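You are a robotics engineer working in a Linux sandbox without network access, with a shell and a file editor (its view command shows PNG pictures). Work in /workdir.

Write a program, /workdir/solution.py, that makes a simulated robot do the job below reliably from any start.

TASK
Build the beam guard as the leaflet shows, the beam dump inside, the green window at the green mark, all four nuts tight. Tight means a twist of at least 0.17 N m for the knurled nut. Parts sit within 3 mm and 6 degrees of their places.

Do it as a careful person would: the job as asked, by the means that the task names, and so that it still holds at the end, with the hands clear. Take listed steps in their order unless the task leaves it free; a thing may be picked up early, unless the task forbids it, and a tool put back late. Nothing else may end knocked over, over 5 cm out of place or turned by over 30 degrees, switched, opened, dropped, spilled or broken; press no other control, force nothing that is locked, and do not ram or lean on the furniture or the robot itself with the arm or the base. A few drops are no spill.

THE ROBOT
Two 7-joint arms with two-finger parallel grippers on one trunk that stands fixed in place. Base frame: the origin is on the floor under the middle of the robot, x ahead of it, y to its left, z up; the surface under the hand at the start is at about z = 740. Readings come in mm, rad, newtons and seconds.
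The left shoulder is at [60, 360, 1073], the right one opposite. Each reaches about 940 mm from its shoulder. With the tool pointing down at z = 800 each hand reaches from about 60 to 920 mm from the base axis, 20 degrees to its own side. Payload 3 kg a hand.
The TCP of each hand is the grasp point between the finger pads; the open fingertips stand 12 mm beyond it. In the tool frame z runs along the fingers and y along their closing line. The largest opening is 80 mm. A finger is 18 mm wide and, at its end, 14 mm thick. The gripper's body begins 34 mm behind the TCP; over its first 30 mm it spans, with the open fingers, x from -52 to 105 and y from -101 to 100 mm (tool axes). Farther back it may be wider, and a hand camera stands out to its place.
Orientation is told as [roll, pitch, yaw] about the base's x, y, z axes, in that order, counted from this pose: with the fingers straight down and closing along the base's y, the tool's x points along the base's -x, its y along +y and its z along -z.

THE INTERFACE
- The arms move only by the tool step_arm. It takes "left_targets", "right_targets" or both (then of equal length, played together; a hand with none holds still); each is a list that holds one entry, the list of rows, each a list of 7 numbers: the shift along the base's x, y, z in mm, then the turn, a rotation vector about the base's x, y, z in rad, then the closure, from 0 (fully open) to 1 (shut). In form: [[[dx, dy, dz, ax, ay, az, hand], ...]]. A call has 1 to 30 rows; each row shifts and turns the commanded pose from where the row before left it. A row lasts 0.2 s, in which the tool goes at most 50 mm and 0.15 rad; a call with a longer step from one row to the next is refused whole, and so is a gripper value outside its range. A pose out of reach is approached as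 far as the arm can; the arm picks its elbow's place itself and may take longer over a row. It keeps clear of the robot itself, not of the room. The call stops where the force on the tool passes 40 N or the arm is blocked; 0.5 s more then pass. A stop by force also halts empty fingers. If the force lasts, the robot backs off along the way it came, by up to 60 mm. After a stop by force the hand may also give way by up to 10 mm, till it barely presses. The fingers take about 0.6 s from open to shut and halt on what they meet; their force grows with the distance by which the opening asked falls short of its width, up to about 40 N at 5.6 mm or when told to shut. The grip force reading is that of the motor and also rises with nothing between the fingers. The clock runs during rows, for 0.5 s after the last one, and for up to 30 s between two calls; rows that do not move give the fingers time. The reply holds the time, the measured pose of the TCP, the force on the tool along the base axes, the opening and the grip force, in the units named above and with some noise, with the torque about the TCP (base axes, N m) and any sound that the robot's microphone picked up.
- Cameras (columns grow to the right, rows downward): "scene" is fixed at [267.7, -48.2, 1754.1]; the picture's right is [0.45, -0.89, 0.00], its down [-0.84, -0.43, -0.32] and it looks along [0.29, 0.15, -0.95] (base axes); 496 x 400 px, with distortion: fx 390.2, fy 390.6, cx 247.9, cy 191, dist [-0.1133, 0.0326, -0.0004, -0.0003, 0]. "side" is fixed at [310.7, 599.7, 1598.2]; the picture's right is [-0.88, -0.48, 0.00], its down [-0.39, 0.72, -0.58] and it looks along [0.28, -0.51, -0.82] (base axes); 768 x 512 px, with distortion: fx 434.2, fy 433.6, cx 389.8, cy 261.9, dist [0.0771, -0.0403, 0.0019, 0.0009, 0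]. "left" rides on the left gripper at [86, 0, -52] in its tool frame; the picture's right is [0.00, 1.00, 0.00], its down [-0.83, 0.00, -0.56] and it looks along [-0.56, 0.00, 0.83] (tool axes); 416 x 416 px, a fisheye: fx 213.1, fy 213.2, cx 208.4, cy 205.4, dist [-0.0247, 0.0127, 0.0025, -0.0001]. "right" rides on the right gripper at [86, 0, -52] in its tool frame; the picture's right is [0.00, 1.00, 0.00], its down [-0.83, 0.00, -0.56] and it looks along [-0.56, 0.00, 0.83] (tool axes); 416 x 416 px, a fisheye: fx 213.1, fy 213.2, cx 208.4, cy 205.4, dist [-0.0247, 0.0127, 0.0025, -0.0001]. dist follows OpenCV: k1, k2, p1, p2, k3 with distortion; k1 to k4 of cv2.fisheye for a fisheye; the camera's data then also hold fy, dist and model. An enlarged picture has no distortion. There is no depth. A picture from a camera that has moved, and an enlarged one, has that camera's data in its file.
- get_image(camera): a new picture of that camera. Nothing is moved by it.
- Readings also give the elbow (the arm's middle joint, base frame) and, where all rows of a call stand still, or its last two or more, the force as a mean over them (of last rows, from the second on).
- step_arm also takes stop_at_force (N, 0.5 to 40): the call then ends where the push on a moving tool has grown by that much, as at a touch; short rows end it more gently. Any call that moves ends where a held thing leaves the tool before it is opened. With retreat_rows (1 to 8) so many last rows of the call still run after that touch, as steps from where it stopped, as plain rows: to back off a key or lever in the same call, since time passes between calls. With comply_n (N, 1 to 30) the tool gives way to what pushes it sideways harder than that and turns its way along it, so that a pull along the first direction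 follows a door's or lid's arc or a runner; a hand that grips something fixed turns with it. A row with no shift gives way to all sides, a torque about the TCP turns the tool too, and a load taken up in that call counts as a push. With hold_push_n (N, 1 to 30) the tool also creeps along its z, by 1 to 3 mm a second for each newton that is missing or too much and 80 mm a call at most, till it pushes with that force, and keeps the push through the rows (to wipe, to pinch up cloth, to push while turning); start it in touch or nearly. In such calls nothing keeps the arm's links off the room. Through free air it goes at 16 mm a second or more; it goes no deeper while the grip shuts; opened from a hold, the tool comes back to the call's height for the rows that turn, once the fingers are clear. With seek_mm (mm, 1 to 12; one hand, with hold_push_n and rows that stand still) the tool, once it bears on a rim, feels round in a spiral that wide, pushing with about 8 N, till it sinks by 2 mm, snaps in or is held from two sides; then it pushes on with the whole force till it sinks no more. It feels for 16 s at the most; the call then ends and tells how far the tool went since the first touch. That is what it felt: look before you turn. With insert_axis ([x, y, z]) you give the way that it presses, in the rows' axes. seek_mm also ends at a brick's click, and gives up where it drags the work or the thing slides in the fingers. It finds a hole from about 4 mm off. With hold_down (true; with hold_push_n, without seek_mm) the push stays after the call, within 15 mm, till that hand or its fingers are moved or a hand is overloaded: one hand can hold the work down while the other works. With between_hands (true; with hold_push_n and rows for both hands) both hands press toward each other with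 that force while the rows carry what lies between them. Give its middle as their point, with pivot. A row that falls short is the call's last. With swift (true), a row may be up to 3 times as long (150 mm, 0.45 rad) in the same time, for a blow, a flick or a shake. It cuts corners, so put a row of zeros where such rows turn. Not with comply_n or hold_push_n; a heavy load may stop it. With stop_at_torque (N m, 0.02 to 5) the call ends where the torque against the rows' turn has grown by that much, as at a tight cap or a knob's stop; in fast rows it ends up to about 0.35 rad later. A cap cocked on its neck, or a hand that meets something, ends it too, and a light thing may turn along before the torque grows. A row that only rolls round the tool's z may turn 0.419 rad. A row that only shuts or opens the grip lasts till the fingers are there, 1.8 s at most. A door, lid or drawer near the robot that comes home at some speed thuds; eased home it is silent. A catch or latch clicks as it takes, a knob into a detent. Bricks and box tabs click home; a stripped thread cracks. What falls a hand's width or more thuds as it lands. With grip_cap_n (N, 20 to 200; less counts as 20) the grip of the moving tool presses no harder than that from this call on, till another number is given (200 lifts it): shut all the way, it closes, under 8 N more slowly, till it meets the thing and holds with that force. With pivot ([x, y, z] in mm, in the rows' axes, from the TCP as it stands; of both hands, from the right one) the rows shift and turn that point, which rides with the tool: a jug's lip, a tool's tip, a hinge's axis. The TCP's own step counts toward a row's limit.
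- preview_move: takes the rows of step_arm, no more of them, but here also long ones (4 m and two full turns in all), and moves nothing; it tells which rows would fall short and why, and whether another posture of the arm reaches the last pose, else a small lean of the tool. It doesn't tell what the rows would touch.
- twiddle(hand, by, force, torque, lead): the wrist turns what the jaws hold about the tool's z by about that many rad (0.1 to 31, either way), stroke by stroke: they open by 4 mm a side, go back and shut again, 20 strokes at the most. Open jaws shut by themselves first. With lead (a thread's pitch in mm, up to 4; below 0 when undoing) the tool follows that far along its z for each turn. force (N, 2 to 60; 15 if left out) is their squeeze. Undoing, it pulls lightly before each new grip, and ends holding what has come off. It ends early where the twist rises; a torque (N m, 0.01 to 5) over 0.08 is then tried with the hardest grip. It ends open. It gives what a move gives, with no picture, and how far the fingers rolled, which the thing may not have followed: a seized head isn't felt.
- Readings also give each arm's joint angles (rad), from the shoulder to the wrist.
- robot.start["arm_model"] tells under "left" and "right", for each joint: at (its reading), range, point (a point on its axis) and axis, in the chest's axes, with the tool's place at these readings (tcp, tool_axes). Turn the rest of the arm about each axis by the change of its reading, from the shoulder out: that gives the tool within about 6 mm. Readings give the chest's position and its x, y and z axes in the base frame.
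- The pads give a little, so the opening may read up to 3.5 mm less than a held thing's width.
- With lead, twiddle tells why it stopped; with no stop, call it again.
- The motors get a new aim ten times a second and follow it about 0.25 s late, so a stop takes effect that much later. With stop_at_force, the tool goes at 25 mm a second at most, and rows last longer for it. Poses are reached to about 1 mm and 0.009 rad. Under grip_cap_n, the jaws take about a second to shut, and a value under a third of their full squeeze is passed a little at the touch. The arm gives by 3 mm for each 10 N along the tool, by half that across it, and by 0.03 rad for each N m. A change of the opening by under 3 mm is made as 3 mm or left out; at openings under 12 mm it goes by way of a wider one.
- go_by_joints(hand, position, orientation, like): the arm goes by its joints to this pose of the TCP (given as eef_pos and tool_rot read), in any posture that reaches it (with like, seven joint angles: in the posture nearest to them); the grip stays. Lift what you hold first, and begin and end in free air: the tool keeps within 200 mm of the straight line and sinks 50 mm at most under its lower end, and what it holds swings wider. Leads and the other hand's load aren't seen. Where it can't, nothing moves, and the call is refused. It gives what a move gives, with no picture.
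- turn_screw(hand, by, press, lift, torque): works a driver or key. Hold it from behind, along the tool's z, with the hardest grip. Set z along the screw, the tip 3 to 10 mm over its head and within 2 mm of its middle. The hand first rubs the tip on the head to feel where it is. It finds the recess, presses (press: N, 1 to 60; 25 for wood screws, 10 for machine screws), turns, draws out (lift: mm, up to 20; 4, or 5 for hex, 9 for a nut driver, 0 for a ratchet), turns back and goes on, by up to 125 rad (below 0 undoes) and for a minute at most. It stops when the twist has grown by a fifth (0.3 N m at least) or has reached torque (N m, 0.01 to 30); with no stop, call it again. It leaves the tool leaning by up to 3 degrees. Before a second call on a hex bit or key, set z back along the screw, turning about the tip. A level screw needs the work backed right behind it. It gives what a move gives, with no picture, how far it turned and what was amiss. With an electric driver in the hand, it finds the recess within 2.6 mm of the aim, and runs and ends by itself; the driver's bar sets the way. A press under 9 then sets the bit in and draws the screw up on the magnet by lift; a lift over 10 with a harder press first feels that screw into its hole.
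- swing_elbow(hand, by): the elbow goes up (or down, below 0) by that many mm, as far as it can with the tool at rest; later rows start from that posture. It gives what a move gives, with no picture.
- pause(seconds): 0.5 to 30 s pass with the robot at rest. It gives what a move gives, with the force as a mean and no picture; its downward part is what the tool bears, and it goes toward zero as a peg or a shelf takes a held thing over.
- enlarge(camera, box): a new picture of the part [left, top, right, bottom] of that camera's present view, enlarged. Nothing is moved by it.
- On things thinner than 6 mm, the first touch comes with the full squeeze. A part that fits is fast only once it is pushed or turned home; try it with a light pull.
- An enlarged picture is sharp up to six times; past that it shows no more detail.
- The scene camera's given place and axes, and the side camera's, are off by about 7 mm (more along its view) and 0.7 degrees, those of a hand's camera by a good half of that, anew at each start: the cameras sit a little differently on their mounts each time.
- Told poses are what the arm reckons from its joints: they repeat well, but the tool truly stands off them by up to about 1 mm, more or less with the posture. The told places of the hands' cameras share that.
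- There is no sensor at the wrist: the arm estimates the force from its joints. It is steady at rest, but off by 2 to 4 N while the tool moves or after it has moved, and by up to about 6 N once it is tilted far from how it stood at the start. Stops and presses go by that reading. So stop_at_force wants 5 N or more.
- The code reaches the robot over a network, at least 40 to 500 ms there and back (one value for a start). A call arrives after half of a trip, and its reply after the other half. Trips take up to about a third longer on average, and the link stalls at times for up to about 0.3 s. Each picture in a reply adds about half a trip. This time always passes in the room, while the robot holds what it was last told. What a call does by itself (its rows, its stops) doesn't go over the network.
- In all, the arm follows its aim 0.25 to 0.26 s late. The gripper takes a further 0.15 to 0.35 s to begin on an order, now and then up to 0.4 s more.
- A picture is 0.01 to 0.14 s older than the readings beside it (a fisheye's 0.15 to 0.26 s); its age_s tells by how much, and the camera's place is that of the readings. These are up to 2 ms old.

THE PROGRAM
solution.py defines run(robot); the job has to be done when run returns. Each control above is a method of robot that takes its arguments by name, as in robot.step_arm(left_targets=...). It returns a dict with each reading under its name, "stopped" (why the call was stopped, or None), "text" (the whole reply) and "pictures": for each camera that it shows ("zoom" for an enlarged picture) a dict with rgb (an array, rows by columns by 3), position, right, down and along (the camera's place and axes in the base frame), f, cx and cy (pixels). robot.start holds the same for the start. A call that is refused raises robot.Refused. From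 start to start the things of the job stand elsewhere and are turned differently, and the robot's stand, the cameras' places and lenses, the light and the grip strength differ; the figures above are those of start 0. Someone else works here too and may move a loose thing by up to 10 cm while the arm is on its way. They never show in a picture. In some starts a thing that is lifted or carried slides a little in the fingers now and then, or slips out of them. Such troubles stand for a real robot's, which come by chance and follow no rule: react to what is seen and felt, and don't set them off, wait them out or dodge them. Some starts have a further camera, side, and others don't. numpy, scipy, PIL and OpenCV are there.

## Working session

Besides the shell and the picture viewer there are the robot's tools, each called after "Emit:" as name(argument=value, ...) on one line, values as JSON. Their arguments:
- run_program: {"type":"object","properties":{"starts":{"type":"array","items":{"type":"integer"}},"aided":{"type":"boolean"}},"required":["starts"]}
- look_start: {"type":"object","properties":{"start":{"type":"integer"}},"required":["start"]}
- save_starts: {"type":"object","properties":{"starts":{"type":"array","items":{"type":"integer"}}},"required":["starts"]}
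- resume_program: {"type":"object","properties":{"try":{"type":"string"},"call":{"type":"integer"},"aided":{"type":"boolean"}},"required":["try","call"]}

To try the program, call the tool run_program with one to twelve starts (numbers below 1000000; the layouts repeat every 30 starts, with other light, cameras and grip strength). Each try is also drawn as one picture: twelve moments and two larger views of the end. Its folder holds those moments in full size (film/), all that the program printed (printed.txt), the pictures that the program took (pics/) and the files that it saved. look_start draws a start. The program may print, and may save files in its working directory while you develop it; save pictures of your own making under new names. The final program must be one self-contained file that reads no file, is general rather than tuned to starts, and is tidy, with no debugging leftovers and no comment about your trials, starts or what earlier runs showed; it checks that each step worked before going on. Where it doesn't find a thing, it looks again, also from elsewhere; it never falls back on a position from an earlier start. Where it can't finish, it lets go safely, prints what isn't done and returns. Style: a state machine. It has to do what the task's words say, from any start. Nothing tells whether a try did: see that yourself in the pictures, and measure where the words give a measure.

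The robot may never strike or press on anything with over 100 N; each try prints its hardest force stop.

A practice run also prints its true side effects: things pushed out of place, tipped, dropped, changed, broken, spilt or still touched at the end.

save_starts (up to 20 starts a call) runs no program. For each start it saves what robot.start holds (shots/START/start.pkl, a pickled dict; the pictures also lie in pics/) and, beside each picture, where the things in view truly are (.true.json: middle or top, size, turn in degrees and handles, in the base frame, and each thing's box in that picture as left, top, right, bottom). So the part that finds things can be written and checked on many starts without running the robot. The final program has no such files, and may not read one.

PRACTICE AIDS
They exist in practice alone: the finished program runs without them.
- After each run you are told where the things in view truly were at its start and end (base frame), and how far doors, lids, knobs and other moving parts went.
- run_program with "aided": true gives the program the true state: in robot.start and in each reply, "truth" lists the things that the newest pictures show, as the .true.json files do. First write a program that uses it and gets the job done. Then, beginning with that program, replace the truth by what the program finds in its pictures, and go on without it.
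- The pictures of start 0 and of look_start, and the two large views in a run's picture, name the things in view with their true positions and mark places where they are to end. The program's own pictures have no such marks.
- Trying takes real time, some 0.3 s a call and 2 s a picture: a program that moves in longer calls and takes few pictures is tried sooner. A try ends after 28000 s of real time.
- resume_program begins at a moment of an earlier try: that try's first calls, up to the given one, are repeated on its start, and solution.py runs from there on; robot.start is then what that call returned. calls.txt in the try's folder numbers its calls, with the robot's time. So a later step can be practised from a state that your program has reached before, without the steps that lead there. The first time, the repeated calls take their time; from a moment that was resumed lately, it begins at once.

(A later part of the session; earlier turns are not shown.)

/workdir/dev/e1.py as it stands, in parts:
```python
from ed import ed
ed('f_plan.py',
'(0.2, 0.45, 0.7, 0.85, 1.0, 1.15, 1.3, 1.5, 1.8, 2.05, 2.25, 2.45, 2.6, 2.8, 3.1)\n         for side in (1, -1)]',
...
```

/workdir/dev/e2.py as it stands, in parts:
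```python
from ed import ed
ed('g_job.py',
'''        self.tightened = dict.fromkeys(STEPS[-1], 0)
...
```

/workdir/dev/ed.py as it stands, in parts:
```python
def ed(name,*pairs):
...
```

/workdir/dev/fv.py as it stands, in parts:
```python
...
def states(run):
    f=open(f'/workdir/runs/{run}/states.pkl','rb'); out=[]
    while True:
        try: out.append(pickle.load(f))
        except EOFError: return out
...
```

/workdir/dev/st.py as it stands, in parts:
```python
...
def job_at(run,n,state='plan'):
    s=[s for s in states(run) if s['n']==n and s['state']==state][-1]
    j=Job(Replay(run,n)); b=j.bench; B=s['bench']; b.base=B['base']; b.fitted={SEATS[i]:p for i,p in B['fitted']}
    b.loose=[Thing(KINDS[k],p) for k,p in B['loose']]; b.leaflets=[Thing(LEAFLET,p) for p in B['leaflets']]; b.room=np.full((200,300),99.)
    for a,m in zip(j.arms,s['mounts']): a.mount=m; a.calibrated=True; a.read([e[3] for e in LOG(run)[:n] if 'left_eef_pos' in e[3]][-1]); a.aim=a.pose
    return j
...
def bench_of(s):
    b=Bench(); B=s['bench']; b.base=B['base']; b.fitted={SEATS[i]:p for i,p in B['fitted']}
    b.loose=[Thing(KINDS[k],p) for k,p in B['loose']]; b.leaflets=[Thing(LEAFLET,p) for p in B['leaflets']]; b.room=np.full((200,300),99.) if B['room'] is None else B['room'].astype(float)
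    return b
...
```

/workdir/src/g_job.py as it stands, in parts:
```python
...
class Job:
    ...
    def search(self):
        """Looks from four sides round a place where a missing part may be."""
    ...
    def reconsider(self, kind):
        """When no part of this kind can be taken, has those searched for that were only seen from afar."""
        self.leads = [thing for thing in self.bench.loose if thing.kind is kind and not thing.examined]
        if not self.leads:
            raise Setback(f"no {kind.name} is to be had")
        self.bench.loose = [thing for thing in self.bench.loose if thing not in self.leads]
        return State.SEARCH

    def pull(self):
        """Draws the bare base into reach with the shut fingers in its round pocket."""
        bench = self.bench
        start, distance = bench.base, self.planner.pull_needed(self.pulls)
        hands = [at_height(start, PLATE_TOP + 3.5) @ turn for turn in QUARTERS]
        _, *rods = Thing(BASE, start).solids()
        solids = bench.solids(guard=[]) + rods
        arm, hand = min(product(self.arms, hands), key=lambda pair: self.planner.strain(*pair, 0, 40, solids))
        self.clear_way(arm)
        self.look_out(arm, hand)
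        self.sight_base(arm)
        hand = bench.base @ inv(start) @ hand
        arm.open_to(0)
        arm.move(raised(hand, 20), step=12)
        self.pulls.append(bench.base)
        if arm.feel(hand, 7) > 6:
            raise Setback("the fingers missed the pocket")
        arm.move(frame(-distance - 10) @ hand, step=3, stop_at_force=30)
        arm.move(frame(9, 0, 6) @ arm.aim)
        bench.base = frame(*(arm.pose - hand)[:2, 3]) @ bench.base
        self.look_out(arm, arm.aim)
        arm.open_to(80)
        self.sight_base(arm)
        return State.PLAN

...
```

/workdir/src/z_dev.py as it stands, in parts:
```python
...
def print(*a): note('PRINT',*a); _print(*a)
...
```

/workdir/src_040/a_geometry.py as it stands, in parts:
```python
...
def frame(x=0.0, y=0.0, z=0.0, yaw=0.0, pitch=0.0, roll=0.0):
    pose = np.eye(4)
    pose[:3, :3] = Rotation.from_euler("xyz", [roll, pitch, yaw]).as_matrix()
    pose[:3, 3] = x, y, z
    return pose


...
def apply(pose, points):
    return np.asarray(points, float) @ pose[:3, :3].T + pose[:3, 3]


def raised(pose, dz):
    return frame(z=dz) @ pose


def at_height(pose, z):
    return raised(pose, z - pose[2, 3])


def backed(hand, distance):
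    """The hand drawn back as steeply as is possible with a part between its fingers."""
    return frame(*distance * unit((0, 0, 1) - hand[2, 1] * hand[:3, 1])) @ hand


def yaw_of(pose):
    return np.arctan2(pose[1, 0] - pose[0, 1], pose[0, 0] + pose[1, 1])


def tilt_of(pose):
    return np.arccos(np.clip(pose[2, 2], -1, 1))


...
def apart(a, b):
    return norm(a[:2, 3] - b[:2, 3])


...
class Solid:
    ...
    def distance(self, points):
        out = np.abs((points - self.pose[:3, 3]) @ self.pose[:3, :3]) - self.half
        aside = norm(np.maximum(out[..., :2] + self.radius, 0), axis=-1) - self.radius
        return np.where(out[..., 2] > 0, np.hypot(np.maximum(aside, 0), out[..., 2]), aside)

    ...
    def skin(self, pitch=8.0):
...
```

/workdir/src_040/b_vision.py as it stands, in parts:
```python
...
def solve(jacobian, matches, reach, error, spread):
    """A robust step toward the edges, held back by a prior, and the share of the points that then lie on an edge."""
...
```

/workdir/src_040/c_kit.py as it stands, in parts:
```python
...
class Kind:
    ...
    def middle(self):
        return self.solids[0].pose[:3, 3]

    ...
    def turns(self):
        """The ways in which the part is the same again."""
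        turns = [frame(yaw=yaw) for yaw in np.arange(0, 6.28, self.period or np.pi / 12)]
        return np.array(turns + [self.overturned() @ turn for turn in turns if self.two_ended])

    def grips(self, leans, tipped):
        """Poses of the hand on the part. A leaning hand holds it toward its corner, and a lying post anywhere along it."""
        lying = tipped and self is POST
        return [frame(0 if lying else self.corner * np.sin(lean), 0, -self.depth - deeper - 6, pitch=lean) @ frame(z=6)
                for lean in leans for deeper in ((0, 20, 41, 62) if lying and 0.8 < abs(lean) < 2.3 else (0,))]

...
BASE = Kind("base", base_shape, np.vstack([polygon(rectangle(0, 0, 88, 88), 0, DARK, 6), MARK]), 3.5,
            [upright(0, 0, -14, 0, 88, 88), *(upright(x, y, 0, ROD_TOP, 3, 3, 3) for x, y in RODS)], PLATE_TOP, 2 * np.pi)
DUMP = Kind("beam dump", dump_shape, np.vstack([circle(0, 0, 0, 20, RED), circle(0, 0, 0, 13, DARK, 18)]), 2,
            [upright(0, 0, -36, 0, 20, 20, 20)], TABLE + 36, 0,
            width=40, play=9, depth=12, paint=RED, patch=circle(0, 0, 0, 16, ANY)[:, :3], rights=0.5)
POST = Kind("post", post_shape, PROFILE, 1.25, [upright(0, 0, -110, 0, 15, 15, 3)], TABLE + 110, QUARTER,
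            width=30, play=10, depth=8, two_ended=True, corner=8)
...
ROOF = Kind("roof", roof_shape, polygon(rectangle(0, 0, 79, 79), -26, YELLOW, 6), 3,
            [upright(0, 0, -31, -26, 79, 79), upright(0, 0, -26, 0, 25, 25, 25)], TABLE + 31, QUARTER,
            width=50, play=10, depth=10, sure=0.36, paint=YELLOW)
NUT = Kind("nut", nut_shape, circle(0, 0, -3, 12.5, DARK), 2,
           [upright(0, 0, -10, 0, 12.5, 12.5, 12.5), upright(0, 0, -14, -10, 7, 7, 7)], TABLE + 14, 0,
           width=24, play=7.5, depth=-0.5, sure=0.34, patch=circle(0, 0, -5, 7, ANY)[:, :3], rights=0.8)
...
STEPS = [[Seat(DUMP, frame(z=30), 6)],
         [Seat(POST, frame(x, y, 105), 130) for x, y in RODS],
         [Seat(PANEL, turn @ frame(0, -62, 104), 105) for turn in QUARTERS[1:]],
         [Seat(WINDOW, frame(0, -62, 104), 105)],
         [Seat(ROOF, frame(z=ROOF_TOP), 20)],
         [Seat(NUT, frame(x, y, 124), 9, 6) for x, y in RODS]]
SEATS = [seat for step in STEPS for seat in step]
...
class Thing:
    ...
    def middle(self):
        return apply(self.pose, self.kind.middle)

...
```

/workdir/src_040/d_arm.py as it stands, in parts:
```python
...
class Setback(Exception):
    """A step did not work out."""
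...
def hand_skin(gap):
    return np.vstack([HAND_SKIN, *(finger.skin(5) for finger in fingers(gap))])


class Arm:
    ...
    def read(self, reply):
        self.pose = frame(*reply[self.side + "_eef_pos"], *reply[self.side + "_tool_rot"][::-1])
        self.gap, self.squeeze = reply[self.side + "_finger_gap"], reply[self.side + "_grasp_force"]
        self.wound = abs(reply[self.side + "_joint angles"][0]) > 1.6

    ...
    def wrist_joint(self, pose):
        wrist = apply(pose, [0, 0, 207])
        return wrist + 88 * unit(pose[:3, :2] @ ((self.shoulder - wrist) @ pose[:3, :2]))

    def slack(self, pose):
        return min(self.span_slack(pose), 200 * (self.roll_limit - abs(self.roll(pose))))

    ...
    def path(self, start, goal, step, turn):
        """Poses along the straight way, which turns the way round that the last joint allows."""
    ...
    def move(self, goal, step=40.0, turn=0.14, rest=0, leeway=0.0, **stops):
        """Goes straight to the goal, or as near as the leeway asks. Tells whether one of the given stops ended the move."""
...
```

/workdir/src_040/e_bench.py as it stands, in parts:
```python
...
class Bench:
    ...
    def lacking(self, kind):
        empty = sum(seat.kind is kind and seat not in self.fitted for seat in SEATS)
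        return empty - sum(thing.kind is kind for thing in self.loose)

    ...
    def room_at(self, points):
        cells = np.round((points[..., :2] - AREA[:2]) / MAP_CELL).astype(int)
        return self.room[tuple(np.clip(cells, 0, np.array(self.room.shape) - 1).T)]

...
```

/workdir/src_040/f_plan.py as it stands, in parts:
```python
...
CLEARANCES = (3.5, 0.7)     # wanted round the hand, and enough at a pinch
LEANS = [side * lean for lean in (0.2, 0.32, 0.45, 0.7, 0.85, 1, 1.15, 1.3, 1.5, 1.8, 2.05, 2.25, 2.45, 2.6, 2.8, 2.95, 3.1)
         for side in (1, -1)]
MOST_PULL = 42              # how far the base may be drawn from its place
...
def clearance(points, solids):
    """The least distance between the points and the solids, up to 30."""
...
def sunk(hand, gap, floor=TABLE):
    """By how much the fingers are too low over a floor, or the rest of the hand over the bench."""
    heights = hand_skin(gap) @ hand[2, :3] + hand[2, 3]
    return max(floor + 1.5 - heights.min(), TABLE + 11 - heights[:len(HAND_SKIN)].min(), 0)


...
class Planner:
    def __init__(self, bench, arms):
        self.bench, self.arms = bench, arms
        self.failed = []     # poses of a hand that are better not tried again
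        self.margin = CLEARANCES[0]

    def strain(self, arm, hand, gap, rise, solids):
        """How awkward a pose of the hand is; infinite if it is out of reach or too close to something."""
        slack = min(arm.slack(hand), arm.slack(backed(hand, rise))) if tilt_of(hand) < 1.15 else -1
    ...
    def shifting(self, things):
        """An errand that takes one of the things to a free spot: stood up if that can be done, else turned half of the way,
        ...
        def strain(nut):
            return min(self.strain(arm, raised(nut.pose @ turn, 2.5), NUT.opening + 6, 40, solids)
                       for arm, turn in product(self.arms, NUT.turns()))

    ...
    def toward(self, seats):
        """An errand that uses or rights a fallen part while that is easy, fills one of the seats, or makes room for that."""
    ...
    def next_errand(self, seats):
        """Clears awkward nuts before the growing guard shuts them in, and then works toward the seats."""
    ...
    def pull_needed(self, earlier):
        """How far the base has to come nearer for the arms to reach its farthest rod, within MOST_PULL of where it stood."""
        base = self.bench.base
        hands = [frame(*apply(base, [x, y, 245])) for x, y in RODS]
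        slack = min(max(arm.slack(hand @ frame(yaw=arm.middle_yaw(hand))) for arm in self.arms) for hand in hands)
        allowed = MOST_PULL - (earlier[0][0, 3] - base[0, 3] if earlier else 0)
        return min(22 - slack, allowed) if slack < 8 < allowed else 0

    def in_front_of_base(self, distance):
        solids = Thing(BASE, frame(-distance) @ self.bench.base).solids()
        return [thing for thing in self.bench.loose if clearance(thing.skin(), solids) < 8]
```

View /workdir/runs/041_start328/film.png

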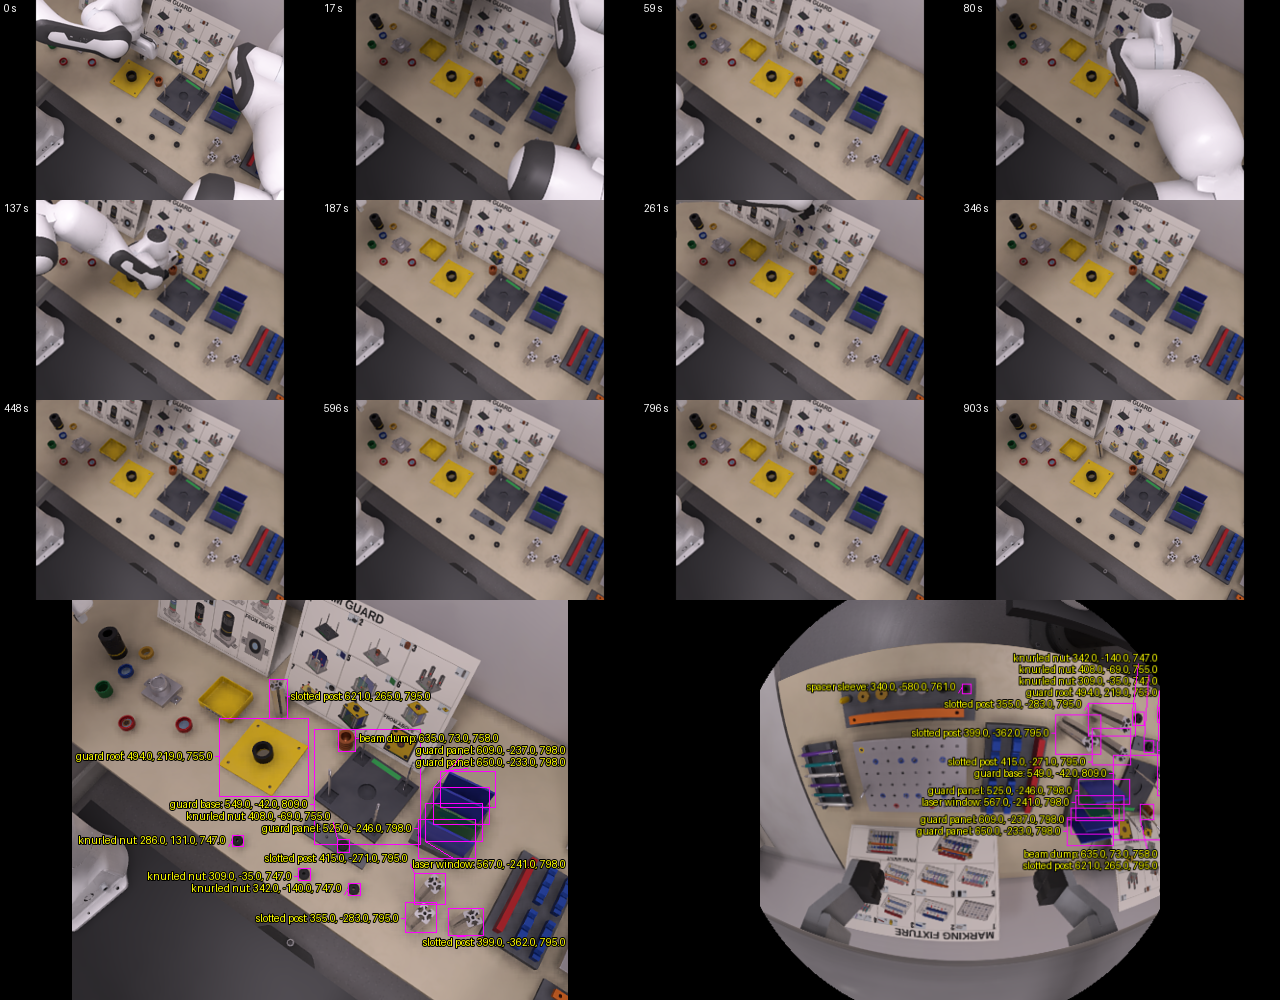

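```bash
cd /workdir/dev; cat > t71.py <<'E'
from st import *
run='041_start328'
j=job_at(run,79); b=j.bench; P=j.planner; b.room=[s for s in states(run) if s['n']==79 and s['state']=='plan'][-1]['bench']['room'].astype(float)
for t in b.leaflets: print(t.pose[:3,3].round(),np.degrees(yaw_of(t.pose)).round())
d=[t for t in b.loose if t.kind is DUMP][0]; print(d.pose[:3,3],tilt_of(d.pose))
named=[('leaf',s) for t in b.leaflets for s in t.solids()]+[('base',s) for s in Thing(BASE,b.base).solids()]+[(t.kind.name,s) for t in b.loose if t is not d for s in t.solids()]
solids=b.solids([d]); out=[]
for lean in [0]+[l for l in LEANS if abs(l)<1.2]:
    grip=DUMP.grips([lean],False)[0]
    for o in d.pose@DUMP.turns():
        h=o@grip; h=raised(h,min(sunk(h,DUMP.opening),3))
        if sunk(h,DUMP.opening)>.5: continue
        cs=[[s.distance(apply(backed(h,w),hand_skin(DUMP.opening))).min() for n,s in named] for w in (0,20,45)]
        c=np.min(cs,0); i=c.argmin()
        sl=[round(min(a.slack(h),a.slack(backed(h,45)))) for a in j.arms]
        wj=[round(min((s.distance(a.wrist_joint(h))-66)/4 for s in solids)) for a in j.arms]
        out.append((round(c[i],1),round(min(cs[0]),1),named[i][0],lean,round(np.degrees(yaw_of(h))),sl,wj))
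for o in sorted(out,reverse=True)[:12]: print(*o)
E
python3 t71.py
```

```text
[1048. -253.  740.] 0.0
[790. 564. 740.] -0.0
[765.  85. 740.] 0.0
[634.68  73.64 775.93] 0.0
0.0 0.0 leaf 0.7 135 [-47, 63] [11, 6]
0.0 0.0 leaf 0.7 120 [-104, 29] [14, 14]
0.0 0.0 leaf 0.7 105 [-67, -4] [14, 21]
0.0 0.0 leaf 0.7 90 [-10, -35] [9, 20]
0.0 0.0 leaf 0.7 75 [44, -60] [6, 17]
0.0 0.0 leaf 0.7 60 [95, -79] [7, 9]
0.0 0.0 leaf 0.7 45 [79, -88] [5, 2]
0.0 0.0 leaf 0.7 30 [48, -88] [-1, -4]
0.0 0.0 leaf 0.7 15 [21, -79] [-5, -7]
0.0 0.0 leaf 0.7 0 [2, -62] [-7, -8]
0.0 0.0 leaf 0.7 -15 [-10, -37] [-6, -6]
0.0 0.0 leaf 0.45 135 [-34, 69] [18, 6]
```

```bash
cd /workdir/dev; cat > t72.py <<'E'
import glob,re,os
from st import *
rows=[]; n=0
for d in sorted(glob.glob('/workdir/runs/02[0-9]_*')+glob.glob('/workdir/runs/039*')+glob.glob('/workdir/runs/04*')):
    run=os.path.basename(d); f=d+'/notes.txt'
    if not os.path.exists(f) or not os.path.exists(d+'/states.pkl'): continue
    T=open(f).read().split('\n')
    if 'INJECT' in '\n'.join(T) or run[:3] in('023','024'): continue
    n+=1; ST=None
    for i,l in enumerate(T):
        m=re.search(r'PRINT The (.*) is not where',l)
        if not m: continue
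        kind=m.group(1); c=int(l.split()[0]); ST=ST or states(run)
        before=[s for s in ST if s['n']<c][-1]; after=[s for s in ST if s['n']>c and s['state']=='plan'][:1]
        if not after: continue
        B=[p for k,p in before['bench']['loose'] if k==kind]; A=[p for k,p in after[0]['bench']['loose'] if k==kind]
        new=[p for p in A if all(apart(p,q)>12 for q in B)]; old=[p for p in B if all(apart(p,q)>12 for q in A)]
        if new and old:
            b=bench_of(after[0]); t=[t for t in b.loose if t.kind.name==kind and apart(t.pose,new[0])<1][0]
            gap=clearance(t.skin(),b.solids([t])); dd=(new[0]-old[0])[:2,3]
            rows.append((kind,round(norm(dd)),dd.round().astype(int).tolist(),round(gap),len(b.fitted),run[4:]))
print(n,len(rows))
for k in sorted({r[0] for r in rows}): print(k,'; '.join(f'{r[1]} {r[2]} g{r[3]} f{r[4]}' for r in sorted(rows) if r[0]==k))
E
timeout 560 python3 t72.py
```

```text
132 47
beam dump 22 [-18, 12] g24 f0; 23 [-8, -22] g30 f0; 63 [34, -53] g30 f0; 76 [74, 18] g30 f0; 79 [-31, -72] g16 f0; 83 [20, -80] g16 f0; 94 [92, -21] g13 f0; 96 [10, 95] g30 f0
blue panel 29 [28, 8] g30 f5; 131 [-73, -109] g30 f7; 134 [-96, -94] g30 f7; 136 [-98, -94] g30 f5; 187 [-74, 172] g30 f5
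green window 104 [-104, 6] g14 f8; 104 [-101, -26] g14 f8
nut 12 [0, 12] g30 f11; 13 [-10, 8] g30 f13; 13 [12, 3] g30 f13; 19 [-13, 13] g30 f13; 25 [12, -22] g30 f0; 26 [19, 18] g30 f13; 28 [23, 15] g30 f13; 30 [11, -28] g22 f11; 52 [-48, -19] g30 f13; 56 [-30, -47] g30 f0; 60 [45, 39] g30 f11; 64 [-51, -38] g30 f10; 71 [31, 64] g30 f12; 82 [42, 70] g30 f11; 89 [-6, 89] g16 f11; 90 [-24, -87] g30 f11; 91 [11, 91] g30 f12; 96 [-88, 40] g30 f13; 133 [-117, -63] g30 f13; 138 [122, -64] g1 f12; 212 [-77, -198] g2 f13; 246 [-212, 124] g30 f12
post 34 [-34, -4] g11 f4; 111 [1, -111] g30 f3
roof 53 [-50, 17] g30 f9; 57 [57, -7] g30 f9; 58 [15, -56] g30 f9; 59 [59, 3] g30 f9; 63 [2, -63] g30 f9; 80 [79, -10] g19 f9; 86 [-40, 76] g30 f9; 97 [82, -53] g17 f9
```

```bash
cd /workdir/dev; cat > t73.py <<'E'
from st import *
import sys,glob,os,time,pickle
kind={'dump':DUMP,'roof':ROOF,'nut':NUT,'post':POST}[sys.argv[1]]; N=int(sys.argv[2])
runs={int(d.split('start')[1])%30:os.path.basename(d) for d in sorted(glob.glob('/workdir/runs/039*')+glob.glob('/workdir/runs/04[01]*'))}
rng=np.random.default_rng(1); tot=0; hard=[]; bad=[]
for lay,run in sorted(runs.items()):
    ST=states(run); want={DUMP:0,ROOF:9,NUT:10,POST:1}[kind]
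    ss=[s for s in ST if s['state']=='plan' and len(s['bench']['fitted'])==want]
    if not ss: continue
    s=ss[0]
    if kind is DUMP:
        pulls=[x['n'] for x in ST if x['state']=='pull']
        if pulls: s=[x for x in ss if x['n']>pulls[-1]][0]
    j=job_at(run,s['n']); b=j.bench; P=j.planner; b.room=s['bench']['room'].astype(float)
    seats=[x for x in SEATS if x.kind is kind and x not in b.fitted]
    ts=[t for t in b.loose if t.kind is kind]; all_loose=list(b.loose)
    for k in range(N):
        t=ts[k%len(ts)]; p0=t.pose; b.loose=[x for x in all_loose if x is t or x.kind is not kind] if kind is NUT else list(all_loose)
        solids=b.solids([t])
        for _ in range(50):
            r,a=rng.uniform(20,100),rng.uniform(0,6.283); t.pose=at_height(frame(r*np.cos(a),r*np.sin(a))@p0,kind.top)
            sk=t.skin(); old=np.min([q.distance(sk) for q in Thing(kind,p0).solids()],0)
            if clearance(sk,solids)>12 and ((b.room_at(sk)>4)|(old<25)).all() and sk[:,0].min()>240: break
        else: t.pose=p0; continue
        tot+=1; ss_=b.solids([t])
        easy=any(P.strain(arm,raised(o@g,0),kind.opening,45,ss_)<np.inf for g in kind.grips((0,),False) for arm in j.arms for o in t.pose@kind.turns())
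        if not easy:
            e=P.next_errand(seats); rec=(run,s['n'],t.pose.copy(),p0.copy())
            (hard if e else bad).append(rec)
            if not e: print(run,t.pose[:2,3].round(),(inv(b.base)@t.pose)[:2,3].round(),'base',b.base[:2,3].round(),'leaf',[round(l.pose[0,3]-96.5) for l in b.leaflets if abs(l.pose[1,3]-t.pose[1,3])<260],flush=True)
        t.pose=p0
    pickle.dump((tot,hard,bad),open(f'/workdir/tmp/mc_{sys.argv[1]}.pkl','wb'))
print(sys.argv[1],tot,'hard',len(hard),'bad',len(bad))
E
(nohup python3 t73.py dump 12 > /tmp/m0 2>&1 &) ; (nohup sh -c 'python3 t73.py roof 12; python3 t73.py nut 16' > /tmp/m1 2>&1 &); sleep 420; cat /tmp/m0 /tmp/m1
```

```text
dump 360 hard 72 bad 0
roof 327 hard 0 bad 0
nut 464 hard 29 bad 0
```

```bash
cd /workdir/dev; python3 - <<'E'
s=open('t73.py').read()
s=s.replace("((b.room_at(sk)>4)|(old<25)).all()","((b.room_at(sk)>0)|(old<25)).mean()>.5")
s=s.replace("e=P.next_errand(seats); rec","e=solve(P,b,seats,t); rec")
s=s.replace("rng=np.random","""def solve(P,b,seats,t):
    for _ in range(4):
        e=None
        for P.margin in CLEARANCES:
            if e:=(P.shifting([t]) if kind is NUT else None) or P.toward(seats): break
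        P.margin=CLEARANCES[0]
        if e is None or e.thing is t: return e
        b.loose.remove(e.thing)
rng=np.random""",1)
open('t73.py','w').write(s)
E
(nohup python3 t73.py dump 16 > /tmp/m0 2>&1 &) ; (nohup sh -c 'python3 t73.py roof 16; python3 t73.py nut 16' > /tmp/m1 2>&1 &); sleep 500; cat /tmp/m0 /tmp/m1
```

```text
040_start312 [796.  71.] [101. 120.] base [690. -43.] leaf [850]
dump 480 hard 99 bad 1
roof 464 hard 4 bad 0
039_start307 [663.  24.] [-136.   83.] base [ 581. -113.] leaf [695]
nut 464 hard 29 bad 1
```

```bash
cd /workdir/dev; cat > e3.py <<'E'
from ed import ed
ed('f_plan.py',
'''        self.margin = CLEARANCES[0]

    def strain''','''        self.margin = CLEARANCES[0]
        self.cramped = False  # a part is there, but there is no room to take it

    def strain''',
'''        """How far the base has to come nearer for the arms to reach its farthest rod, within MOST_PULL of where it stood."""''',
'''        """How far the base has to come nearer, within MOST_PULL of where it stood: for the arms to reach its farthest rod,
        or to leave more room behind it."""''',
'        return min(22 - slack, allowed) if slack < 8 < allowed else 0','        return min(22 - slack if slack < 8 else 20 * self.cramped, allowed) if allowed > 8 else 0')
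ed('g_job.py',
'''        if not self.leads:
            raise Setback(f"no {kind.name} is to be had")''','''        if not self.leads:
            self.planner.cramped = not self.bench.lacking(kind)
            raise Setback(f"no {kind.name} is to be had")''',
'''        arm.move(frame(9, 0, 6) @ arm.aim)
        bench.base = frame(*(arm.pose - hand)[:2, 3]) @ bench.base
''','''        arm.move(frame(9, 0, 6) @ arm.aim)
        bench.base, self.planner.cramped = frame(*(arm.pose - hand)[:2, 3]) @ bench.base, False
''')
E
python3 e3.py; cat > t74.py <<'E'
from st import *
run='041_start328'
j=job_at(run,79); b=j.bench; P=j.planner; b.room=[s for s in states(run) if s['n']==79 and s['state']=='plan'][-1]['bench']['room'].astype(float)
b0=b.base; P.cramped=True; print(P.pull_needed([]),[t.middle.round() for t in P.in_front_of_base(20)])
for d in (20,40):
    b.base=frame(-d)@b0; e=None
    for P.margin in CLEARANCES:
        if e:=P.toward(STEPS[0]): break
    print(d,P.margin,e and (e.thing.kind.name,e.arm.side,e.seat is not None,round(e.strain,1),tilt_of(e.origin@e.grip),yaw_of(e.origin@e.grip)))
E
python3 t74.py; python3 - <<'E'
import re,glob,numpy as np
# totals of turn and late strokes in batch 041
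for f in sorted(glob.glob('/workdir/runs/041*/notes.txt')):
    s=''
    for l in open(f):
        if '== TIGHTEN' in l: s+=' |'
        m=re.search(r'stroke (\w+) roll (\S+)',l)
        if m: r=2.52-float(m.group(2)); s+='.' if r>4.9 and m.group(1)=='False' else f' {r:.1f}'+('*' if m.group(1)=='True' else '')
    print(f[-13:-10],s.replace(' 0.','.').replace('|.......','|'))
E
```

```text
20 []
20 0.7 None
40 0.7 ('beam dump', 'left', True, np.float64(16.6), np.float64(0.0), np.float64(4.671691452625924e-27))
322  | 3.1.5*.1* | 3.1.5*.0* | 3.1.6*.1*.1* | 3.1.5*.0* |.1*.0* |.0*.1* |.2*.2* |.2*.4*
323  | 3.1.1*.1* | 3.1.0*.2* | 3.1.0*.2* | 3.2.2*.2* |.1*.1* |.0*.3* |.1*.0* |.0*.0*
324  | 3.1.2*.1* | 3.1.0*.0* | 3.1.0*.0* | 3.1.1*.3* |.0*.0* |.1*.0* |.1*.0* |.2*.1*
325  | 3.2.6*.2*.1* | 3.2.5*.1*.4* | 3.1.2*.6*.1*.1* | 3.1.1*.2* |.1*.2* |.1*.1* | 1.2.1*.9*.4*.0* |.0*.1*
326  | 3.1.2*.6*.0*.0* | 3.1.4*.0* | 3.1.2*.0* | 3.1.2*.0* |.0*.5* |.0*.0* |.0*.0* |.0*.0*
327  | 3.1.2*.1* | 3.1.2*.1* | 3.1.8*.0*.1* | 3.1.2*.1* |.1*.1* |.0*.1* |.1*.2* |.0*.0*
328 
329  | 3.1 1.0*.1*.1* | 3.1.8*.2*.2* | 3.1.8*.2*.2* | 3.1.4*.6*.2*.2* |.2*.2* |.2*.2* |.0*.0* |.4*.4*
330  | 3.1.1*.1* | 3.1.1*.1* | 3.1.3*.0* | 3.2.4*.0* |.5*.0* |.0*.0* |.1*.0* |.1*.1*
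331  | 3.1.1*.1* | 3.2.2*.1* | 3.1.9*.4*.0* | 3.2.4*.0* |.0*.0* |.0*.5*.0*.0* |.3*.1* |.0*.0*
332  | 3.1.2*.0* | 3.1.8*.1*.1* | 3.1.1*.6*.0*.0* | 3.1.4*.2* |.1*.1* |.1*.1* |.0*.0* |.0*.0*
333  | 3.1.1*.3* | 3.1.3*.1* | 3.1.2*.1* | 3.1.0*.1* | 1.2...1*.0* |.0*.1* |.1*.1* |.0*.5*
```

```bash
cd /workdir && wc -l src/*.py && cat src/f_plan.py
```

```text
   123 src/a_geometry.py
   229 src/b_vision.py
   200 src/c_kit.py
   173 src/d_arm.py
   287 src/e_bench.py
   227 src/f_plan.py
   503 src/g_job.py
    48 src/w_ex.py
    20 src/x_ex.py
    21 src/y_ex.py
    89 src/z_dev.py
  1920 total
# ---------------------------------------------------------------- what to move next, and how

CLEARANCES = (3.5, 0.7)     # wanted round the hand, and enough at a pinch
LEANS = [side * lean for lean in (0.2, 0.32, 0.45, 0.7, 0.85, 1, 1.15, 1.3, 1.5, 1.8, 2.05, 2.25, 2.45, 2.6, 2.8, 2.95, 3.1)
         for side in (1, -1)]
MOST_PULL = 42              # how far the base may be drawn from its place
SPAN = 56                   # the opening with which both fingertips rest on a lying post
FINISHED = {seat: seat.pose for seat in SEATS}


@dataclass
class Errand:
    """One arm takes one thing from its origin to a target, which is a seat or a free spot on the bench."""
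    thing: Thing
    arm: Arm
    grip: np.ndarray
    origin: np.ndarray
    target: np.ndarray
    strain: float
    seat: Seat = None
    place: np.ndarray = None  # the target as a pose on the base
    dragged: bool = False


def clearance(points, solids):
    """The least distance between the points and the solids, up to 30."""
    low, high, least = points.min(0), points.max(0), 30
    for solid in solids:
        middle, extent = solid.pose[:3, 3], np.abs(solid.pose[:3, :3]) @ solid.half + least
        if (low < middle + extent).all() and (middle - extent < high).all():
            least = solid.distance(points[points[:, 2] < middle[2] + extent[2]]).min(initial=least)
    return least


def sunk(hand, gap, floor=TABLE):
    """By how much the fingers are too low over a floor, or the rest of the hand over the bench."""
    heights = hand_skin(gap) @ hand[2, :3] + hand[2, 3]
    return max(floor + 1.5 - heights.min(), TABLE + 11 - heights[:len(HAND_SKIN)].min(), 0)


def easiest(errands):
    possible = [errand for errand in errands if errand and errand.strain < np.inf]
    return min(possible, key=lambda errand: errand.strain, default=None)


class Planner:
    def __init__(self, bench, arms):
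        self.bench, self.arms = bench, arms
        self.failed = []     # poses of a hand that are better not tried again
        self.margin = CLEARANCES[0]
        self.cramped = False  # a part is there, but there is no room to take it

    def strain(self, arm, hand, gap, rise, solids):
        """How awkward a pose of the hand is; infinite if it is out of reach or too close to something."""
        slack = min(arm.slack(hand), arm.slack(backed(hand, rise))) if tilt_of(hand) < 1.15 else -1
        if slack < 0 or sunk(hand, gap) > 0.5:
            return np.inf
        skin = apply(hand, hand_skin(gap))
        free, height = clearance(skin, solids), skin[:, 2] - TABLE
        if free >= self.margin:
            free = min(free, *(clearance(apply(backed(hand, way), hand_skin(gap)), solids) for way in (20, 45)))
        if tilt_of(hand) > 0.5:
            free = min(free, *((solid.distance(arm.wrist_joint(hand)) - 66) / 4 for solid in solids))
        if free < self.margin:
            return np.inf
        clutter = sum(np.mean(self.bench.room_at(skin[height < limit]) == 0) for limit in (20, 75) if height.min() < limit)
        failures = sum(apart(hand, other) < 30 and angle_between(hand, other) < 0.4 for other in self.failed)
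        return 40 / (min(slack, 150) + 10) + 20 / free + 4 * tilt_of(hand) + 2 * hand[2, 0] + 3 * clutter + 3 * failures

    def errand(self, thing, targets, leans, seat=None, hover=0):
        """The easiest way to bring the thing to one of the targets, or to at most hover over it, if there is one."""
        kind, options, solids = thing.kind, [], self.bench.solids([thing])
        gap, origins = kind.opening, thing.pose @ kind.turns()
        rise, foot = seat.entry + 10 if seat else 40, thing.skin()[:, 2].min()
        floor = foot + 3 if foot > TABLE + 6 else TABLE
        asides = (0, 5, -5) if kind is NUT and self.margin < CLEARANCES[0] else (0,)
        for arm, grip in product(self.arms, [grip @ frame(x) for grip in kind.grips(leans, thing.tipped) for x in asides]):
            if clearance(apply(grip, hand_skin(gap)), kind.solids) < 1:
                continue
            hands = [raised(hand, min(sunk(hand, gap, floor), 7 if kind is NUT else 3)) for hand in origins @ grip]
            taking = [self.strain(arm, hand, gap, 45, solids) + 8 * abs(hand[2, 1]) for hand in hands]
            i = np.argmin(taking)
            if taking[i] < np.inf:
                grip = inv(origins[i]) @ hands[i]
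                lifts = [hover if seat else min(sunk(pose @ grip, gap), hover) for pose in targets]
                placing = [self.strain(arm, raised(pose @ grip, lift), gap, rise, solids) + 6 * tilt_of(pose) + 0.2 * lift
                           for pose, lift in zip(targets, lifts)]
                j = np.argmin(placing)
                target, strain = raised(targets[j], lifts[j]), taking[i] + placing[j]
                options.append(Errand(thing, arm, grip, origins[i], target, strain, seat, inv(self.bench.base) @ target))
        return easiest(options)

    def fitting(self, things, seats, leans=(0,), slide=0.0):
        """An errand that fills one of the seats. The part is let go with that share of its way in left to slide."""
        return easiest(self.errand(thing, self.bench.base @ raised(seat.pose, seat.thread) @ thing.kind.turns(), leans, seat,
                                   slide * seat.entry) for thing, seat in product(things, seats))

    def free_spots(self, thing, radius):
        """Bare places clear of the finished guard: the roomiest ones between the arms, and the nearest ones."""
        bench = self.bench
        spots = level_grid((330, -450, 820, 450), TABLE, 10).reshape(-1, 3)
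        spots = spots[bench.room_at(spots) > radius + 20]
        solids = bench.solids([thing], bench.guard(fitted=FINISHED))
        low, high = (np.min([solid.distance(spots + (0, 0, z)) for solid in solids], 0) for z in (5, 115))
        slack = np.array([230 - np.abs(norm(spots[:, :2] - arm.shoulder[:2], axis=1) - 530) for arm in self.arms])
        room, way = np.minimum(low, 60) + np.minimum(high, 120), norm((spots - thing.middle)[:, :2], axis=1)
        found = []
        for score, reach, count in ((room - 0.05 * way, slack.min(0), 3), (room - way, slack.max(0), 1)):
            good = [i for i in np.argsort(-score) if low[i] > radius + 25 and way[i] > 40 and reach[i] > 0][:200]
            found.append([pose for pose, _ in distinct([(frame(*spots[i]), score[i]) for i in good], 60)[:count]])
        return found

    def resting(self, thing, tips, hover):
        """An errand that takes the thing to a free spot and lets it go there, tipped either way by one of these angles."""
        kind = thing.kind
        rests = [Thing(kind, frame(yaw=yaw, pitch=tip) @ frame(*-kind.middle))
                 for yaw in np.arange(12) * np.pi / 6 for tip in np.unique(np.outer(tips, (1, -1)))]
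        poses = [raised(rest.pose, 3 - rest.skin()[:, 2].min()) for rest in rests]
        for spots in filter(None, self.free_spots(thing, np.abs(rests[0].skin()[:, :2]).max())):
            targets = [spot @ pose for spot in spots for pose in poses]
            if errand := self.errand(thing, targets, (0,), None, hover) or self.errand(thing, targets, LEANS, None, hover):
                return errand
        return None

    def shifting(self, things):
        """An errand that takes one of the things to a free spot: stood up if that can be done, else turned half of the way,
        else as it lies. A round part may be let go tipped, as it rights itself."""
        for thing in things:
            kind, overturned = thing.kind, tilt_of(thing.pose) > 2.3
            if kind.rack or (thing.shifted and not thing.tipped):
                continue
            ways = [(np.linspace(0, kind.rights, 4), 6 * kind.rights) if thing.tipped else ((0,), 0)]
            if overturned:
                ways.append(((1.3, QUARTER, 1.8), 32))
            if thing.tipped and not thing.shifted:
                ways.append(((np.pi if overturned else QUARTER,), 0))
            for tips, hover in ways:
                if errand := self.resting(thing, tips, hover):
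                    return errand
        return None

    def awkward_nuts(self):
        """The loose nuts that could not be taken straight from above once the guard stands."""
        def strain(nut):
            return min(self.strain(arm, raised(nut.pose @ turn, 2.5), NUT.opening + 6, 40, solids)
                       for arm, turn in product(self.arms, NUT.turns()))

        bench = self.bench
        solids = bench.solids(bench.loose, bench.guard(fitted=FINISHED))
        return [thing for thing in bench.loose if thing.kind is NUT and (thing.tipped or strain(thing) == np.inf)]

    def blockers(self, things):
        """The taller loose things round these, the nearest first."""
        near = [(norm(other.middle - thing.middle), other) for thing in things for other in self.bench.loose
                if other.corners()[:, 2].max() > thing.corners()[:, 2].max() + 20]
        return [other for distance, other in sorted(near, key=lambda pair: pair[0]) if distance < 135]

    def toward(self, seats):
        """An errand that uses or rights a fallen part while that is easy, fills one of the seats, or makes room for that."""
        things = [thing for thing in self.bench.loose if thing.kind is seats[0].kind]
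        fallen = [thing for thing in things if thing.tipped]
        return (self.fitting(fallen, seats) or self.shifting(fallen)
                or easiest(self.dragging(thing) for thing in fallen if thing.kind is POST)
                or self.fitting(things, seats) or self.fitting(things, seats, LEANS[:2]) or self.shifting(things)
                or self.shifting(self.blockers(things)) or self.fitting(things, seats, LEANS)
                or self.fitting(things, seats, LEANS, 0.2))

    def next_errand(self, seats):
        """Clears awkward nuts before the growing guard shuts them in, and then works toward the seats."""
        ways = product(((self.shifting, self.awkward_nuts()), (self.toward, seats)), CLEARANCES)
        for (way, subject), self.margin in ways:
            if errand := way(subject):
                break
        self.margin = CLEARANCES[0]
        return errand

    def dragging(self, post):
        """For a lying post that cannot be taken: an errand that slides and turns it under the fingertips to where it can."""
        def taking(spot):
            return min(self.strain(arm, spot @ take, POST.opening + 8, 45, solids) for arm, take in product(self.arms, takes))

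        def pushing(arm, push, way):
            return max(self.strain(arm, spot @ push, SPAN, 45, solids) for spot in way)

        start = frame(*post.middle[:2], TABLE, np.arctan2(-post.pose[0, 2], post.pose[1, 2]))
        skin, solids, options = apply(inv(start), post.skin()) + (0, 0, 3), self.bench.solids([post]), []
        top, leans = skin[np.abs(skin[:, 1]) < 46, 2].max() - 3, (0, 0.3, -0.3)
        takes = [frame(0, y, 21, yaw, lean) for y, yaw, lean in product((0, 35, -35), (QUARTER, -QUARTER), leans)]
        pushes = [frame(0, 0, top + 9 * abs(lean), yaw, lean) @ frame(z=12) for yaw, lean in product((0, np.pi), leans)]
        pushes = [(arm, push) for arm, push in product(self.arms, pushes) if pushing(arm, push, [start]) < np.inf]
        if not pushes or taking(start) < np.inf:
            return None
        moves = np.array(list(product(range(-180, 181, 15), range(-180, 181, 15), np.linspace(-1.6, 1.6, 11))))
        for effort, x, y, yaw in sorted(zip(norm(moves * (1, 1, 60), axis=1), *moves.T)):
            if len(options) >= 16:
                break
            shares = np.linspace(1, 0, int(effort / 15) + 1, endpoint=False)
            way = [frame(t * x, t * y) @ start @ frame(yaw=t * yaw) for t in shares]
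            if all(clearance(apply(spot, skin), solids) > 1 for spot in way) and taking(way[0]) < np.inf:
                swept = np.vstack([apply(spot, skin) for spot in way])
                clutter = np.sum((self.bench.room_at(swept) == 0) & (post.solids()[0].distance(swept) > 15)) / len(skin)
                strain, target = taking(way[0]) + effort / 50 + 8 * clutter, way[0] @ inv(start) @ post.pose
                options += [Errand(post, arm, inv(post.pose) @ start @ push, post.pose, target, strain + more, dragged=True)
                            for arm, push in pushes if (more := pushing(arm, push, way)) < np.inf]
        return easiest(options)

    def sweep(self, arm, nut, solids):
        """The poses of the hand along the widest arc through which it can turn a nut on its rod."""
        hand = raised(frame(*nut[:3, 3]), 2)
        poses = [hand @ frame(yaw=arm.middle_yaw(hand) + roll) for roll in np.linspace(1, -1, 21) * (arm.roll_limit - 0.05)]
        arcs = groupby(poses, lambda pose: self.strain(arm, pose, NUT.opening, 40, solids) < np.inf)
        return max([list(arc) for free, arc in arcs if free], key=len, default=[])

    def pull_needed(self, earlier):
        """How far the base has to come nearer, within MOST_PULL of where it stood: for the arms to reach its farthest rod,
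        or to leave more room behind it."""
        base = self.bench.base
        hands = [frame(*apply(base, [x, y, 245])) for x, y in RODS]
        slack = min(max(arm.slack(hand @ frame(yaw=arm.middle_yaw(hand))) for arm in self.arms) for hand in hands)
        allowed = MOST_PULL - (earlier[0][0, 3] - base[0, 3] if earlier else 0)
        return min(22 - slack if slack < 8 else 20 * self.cramped, allowed) if allowed > 8 else 0

    def in_front_of_base(self, distance):
        solids = Thing(BASE, frame(-distance) @ self.bench.base).solids()
        return [thing for thing in self.bench.loose if clearance(thing.skin(), solids) < 8]
```

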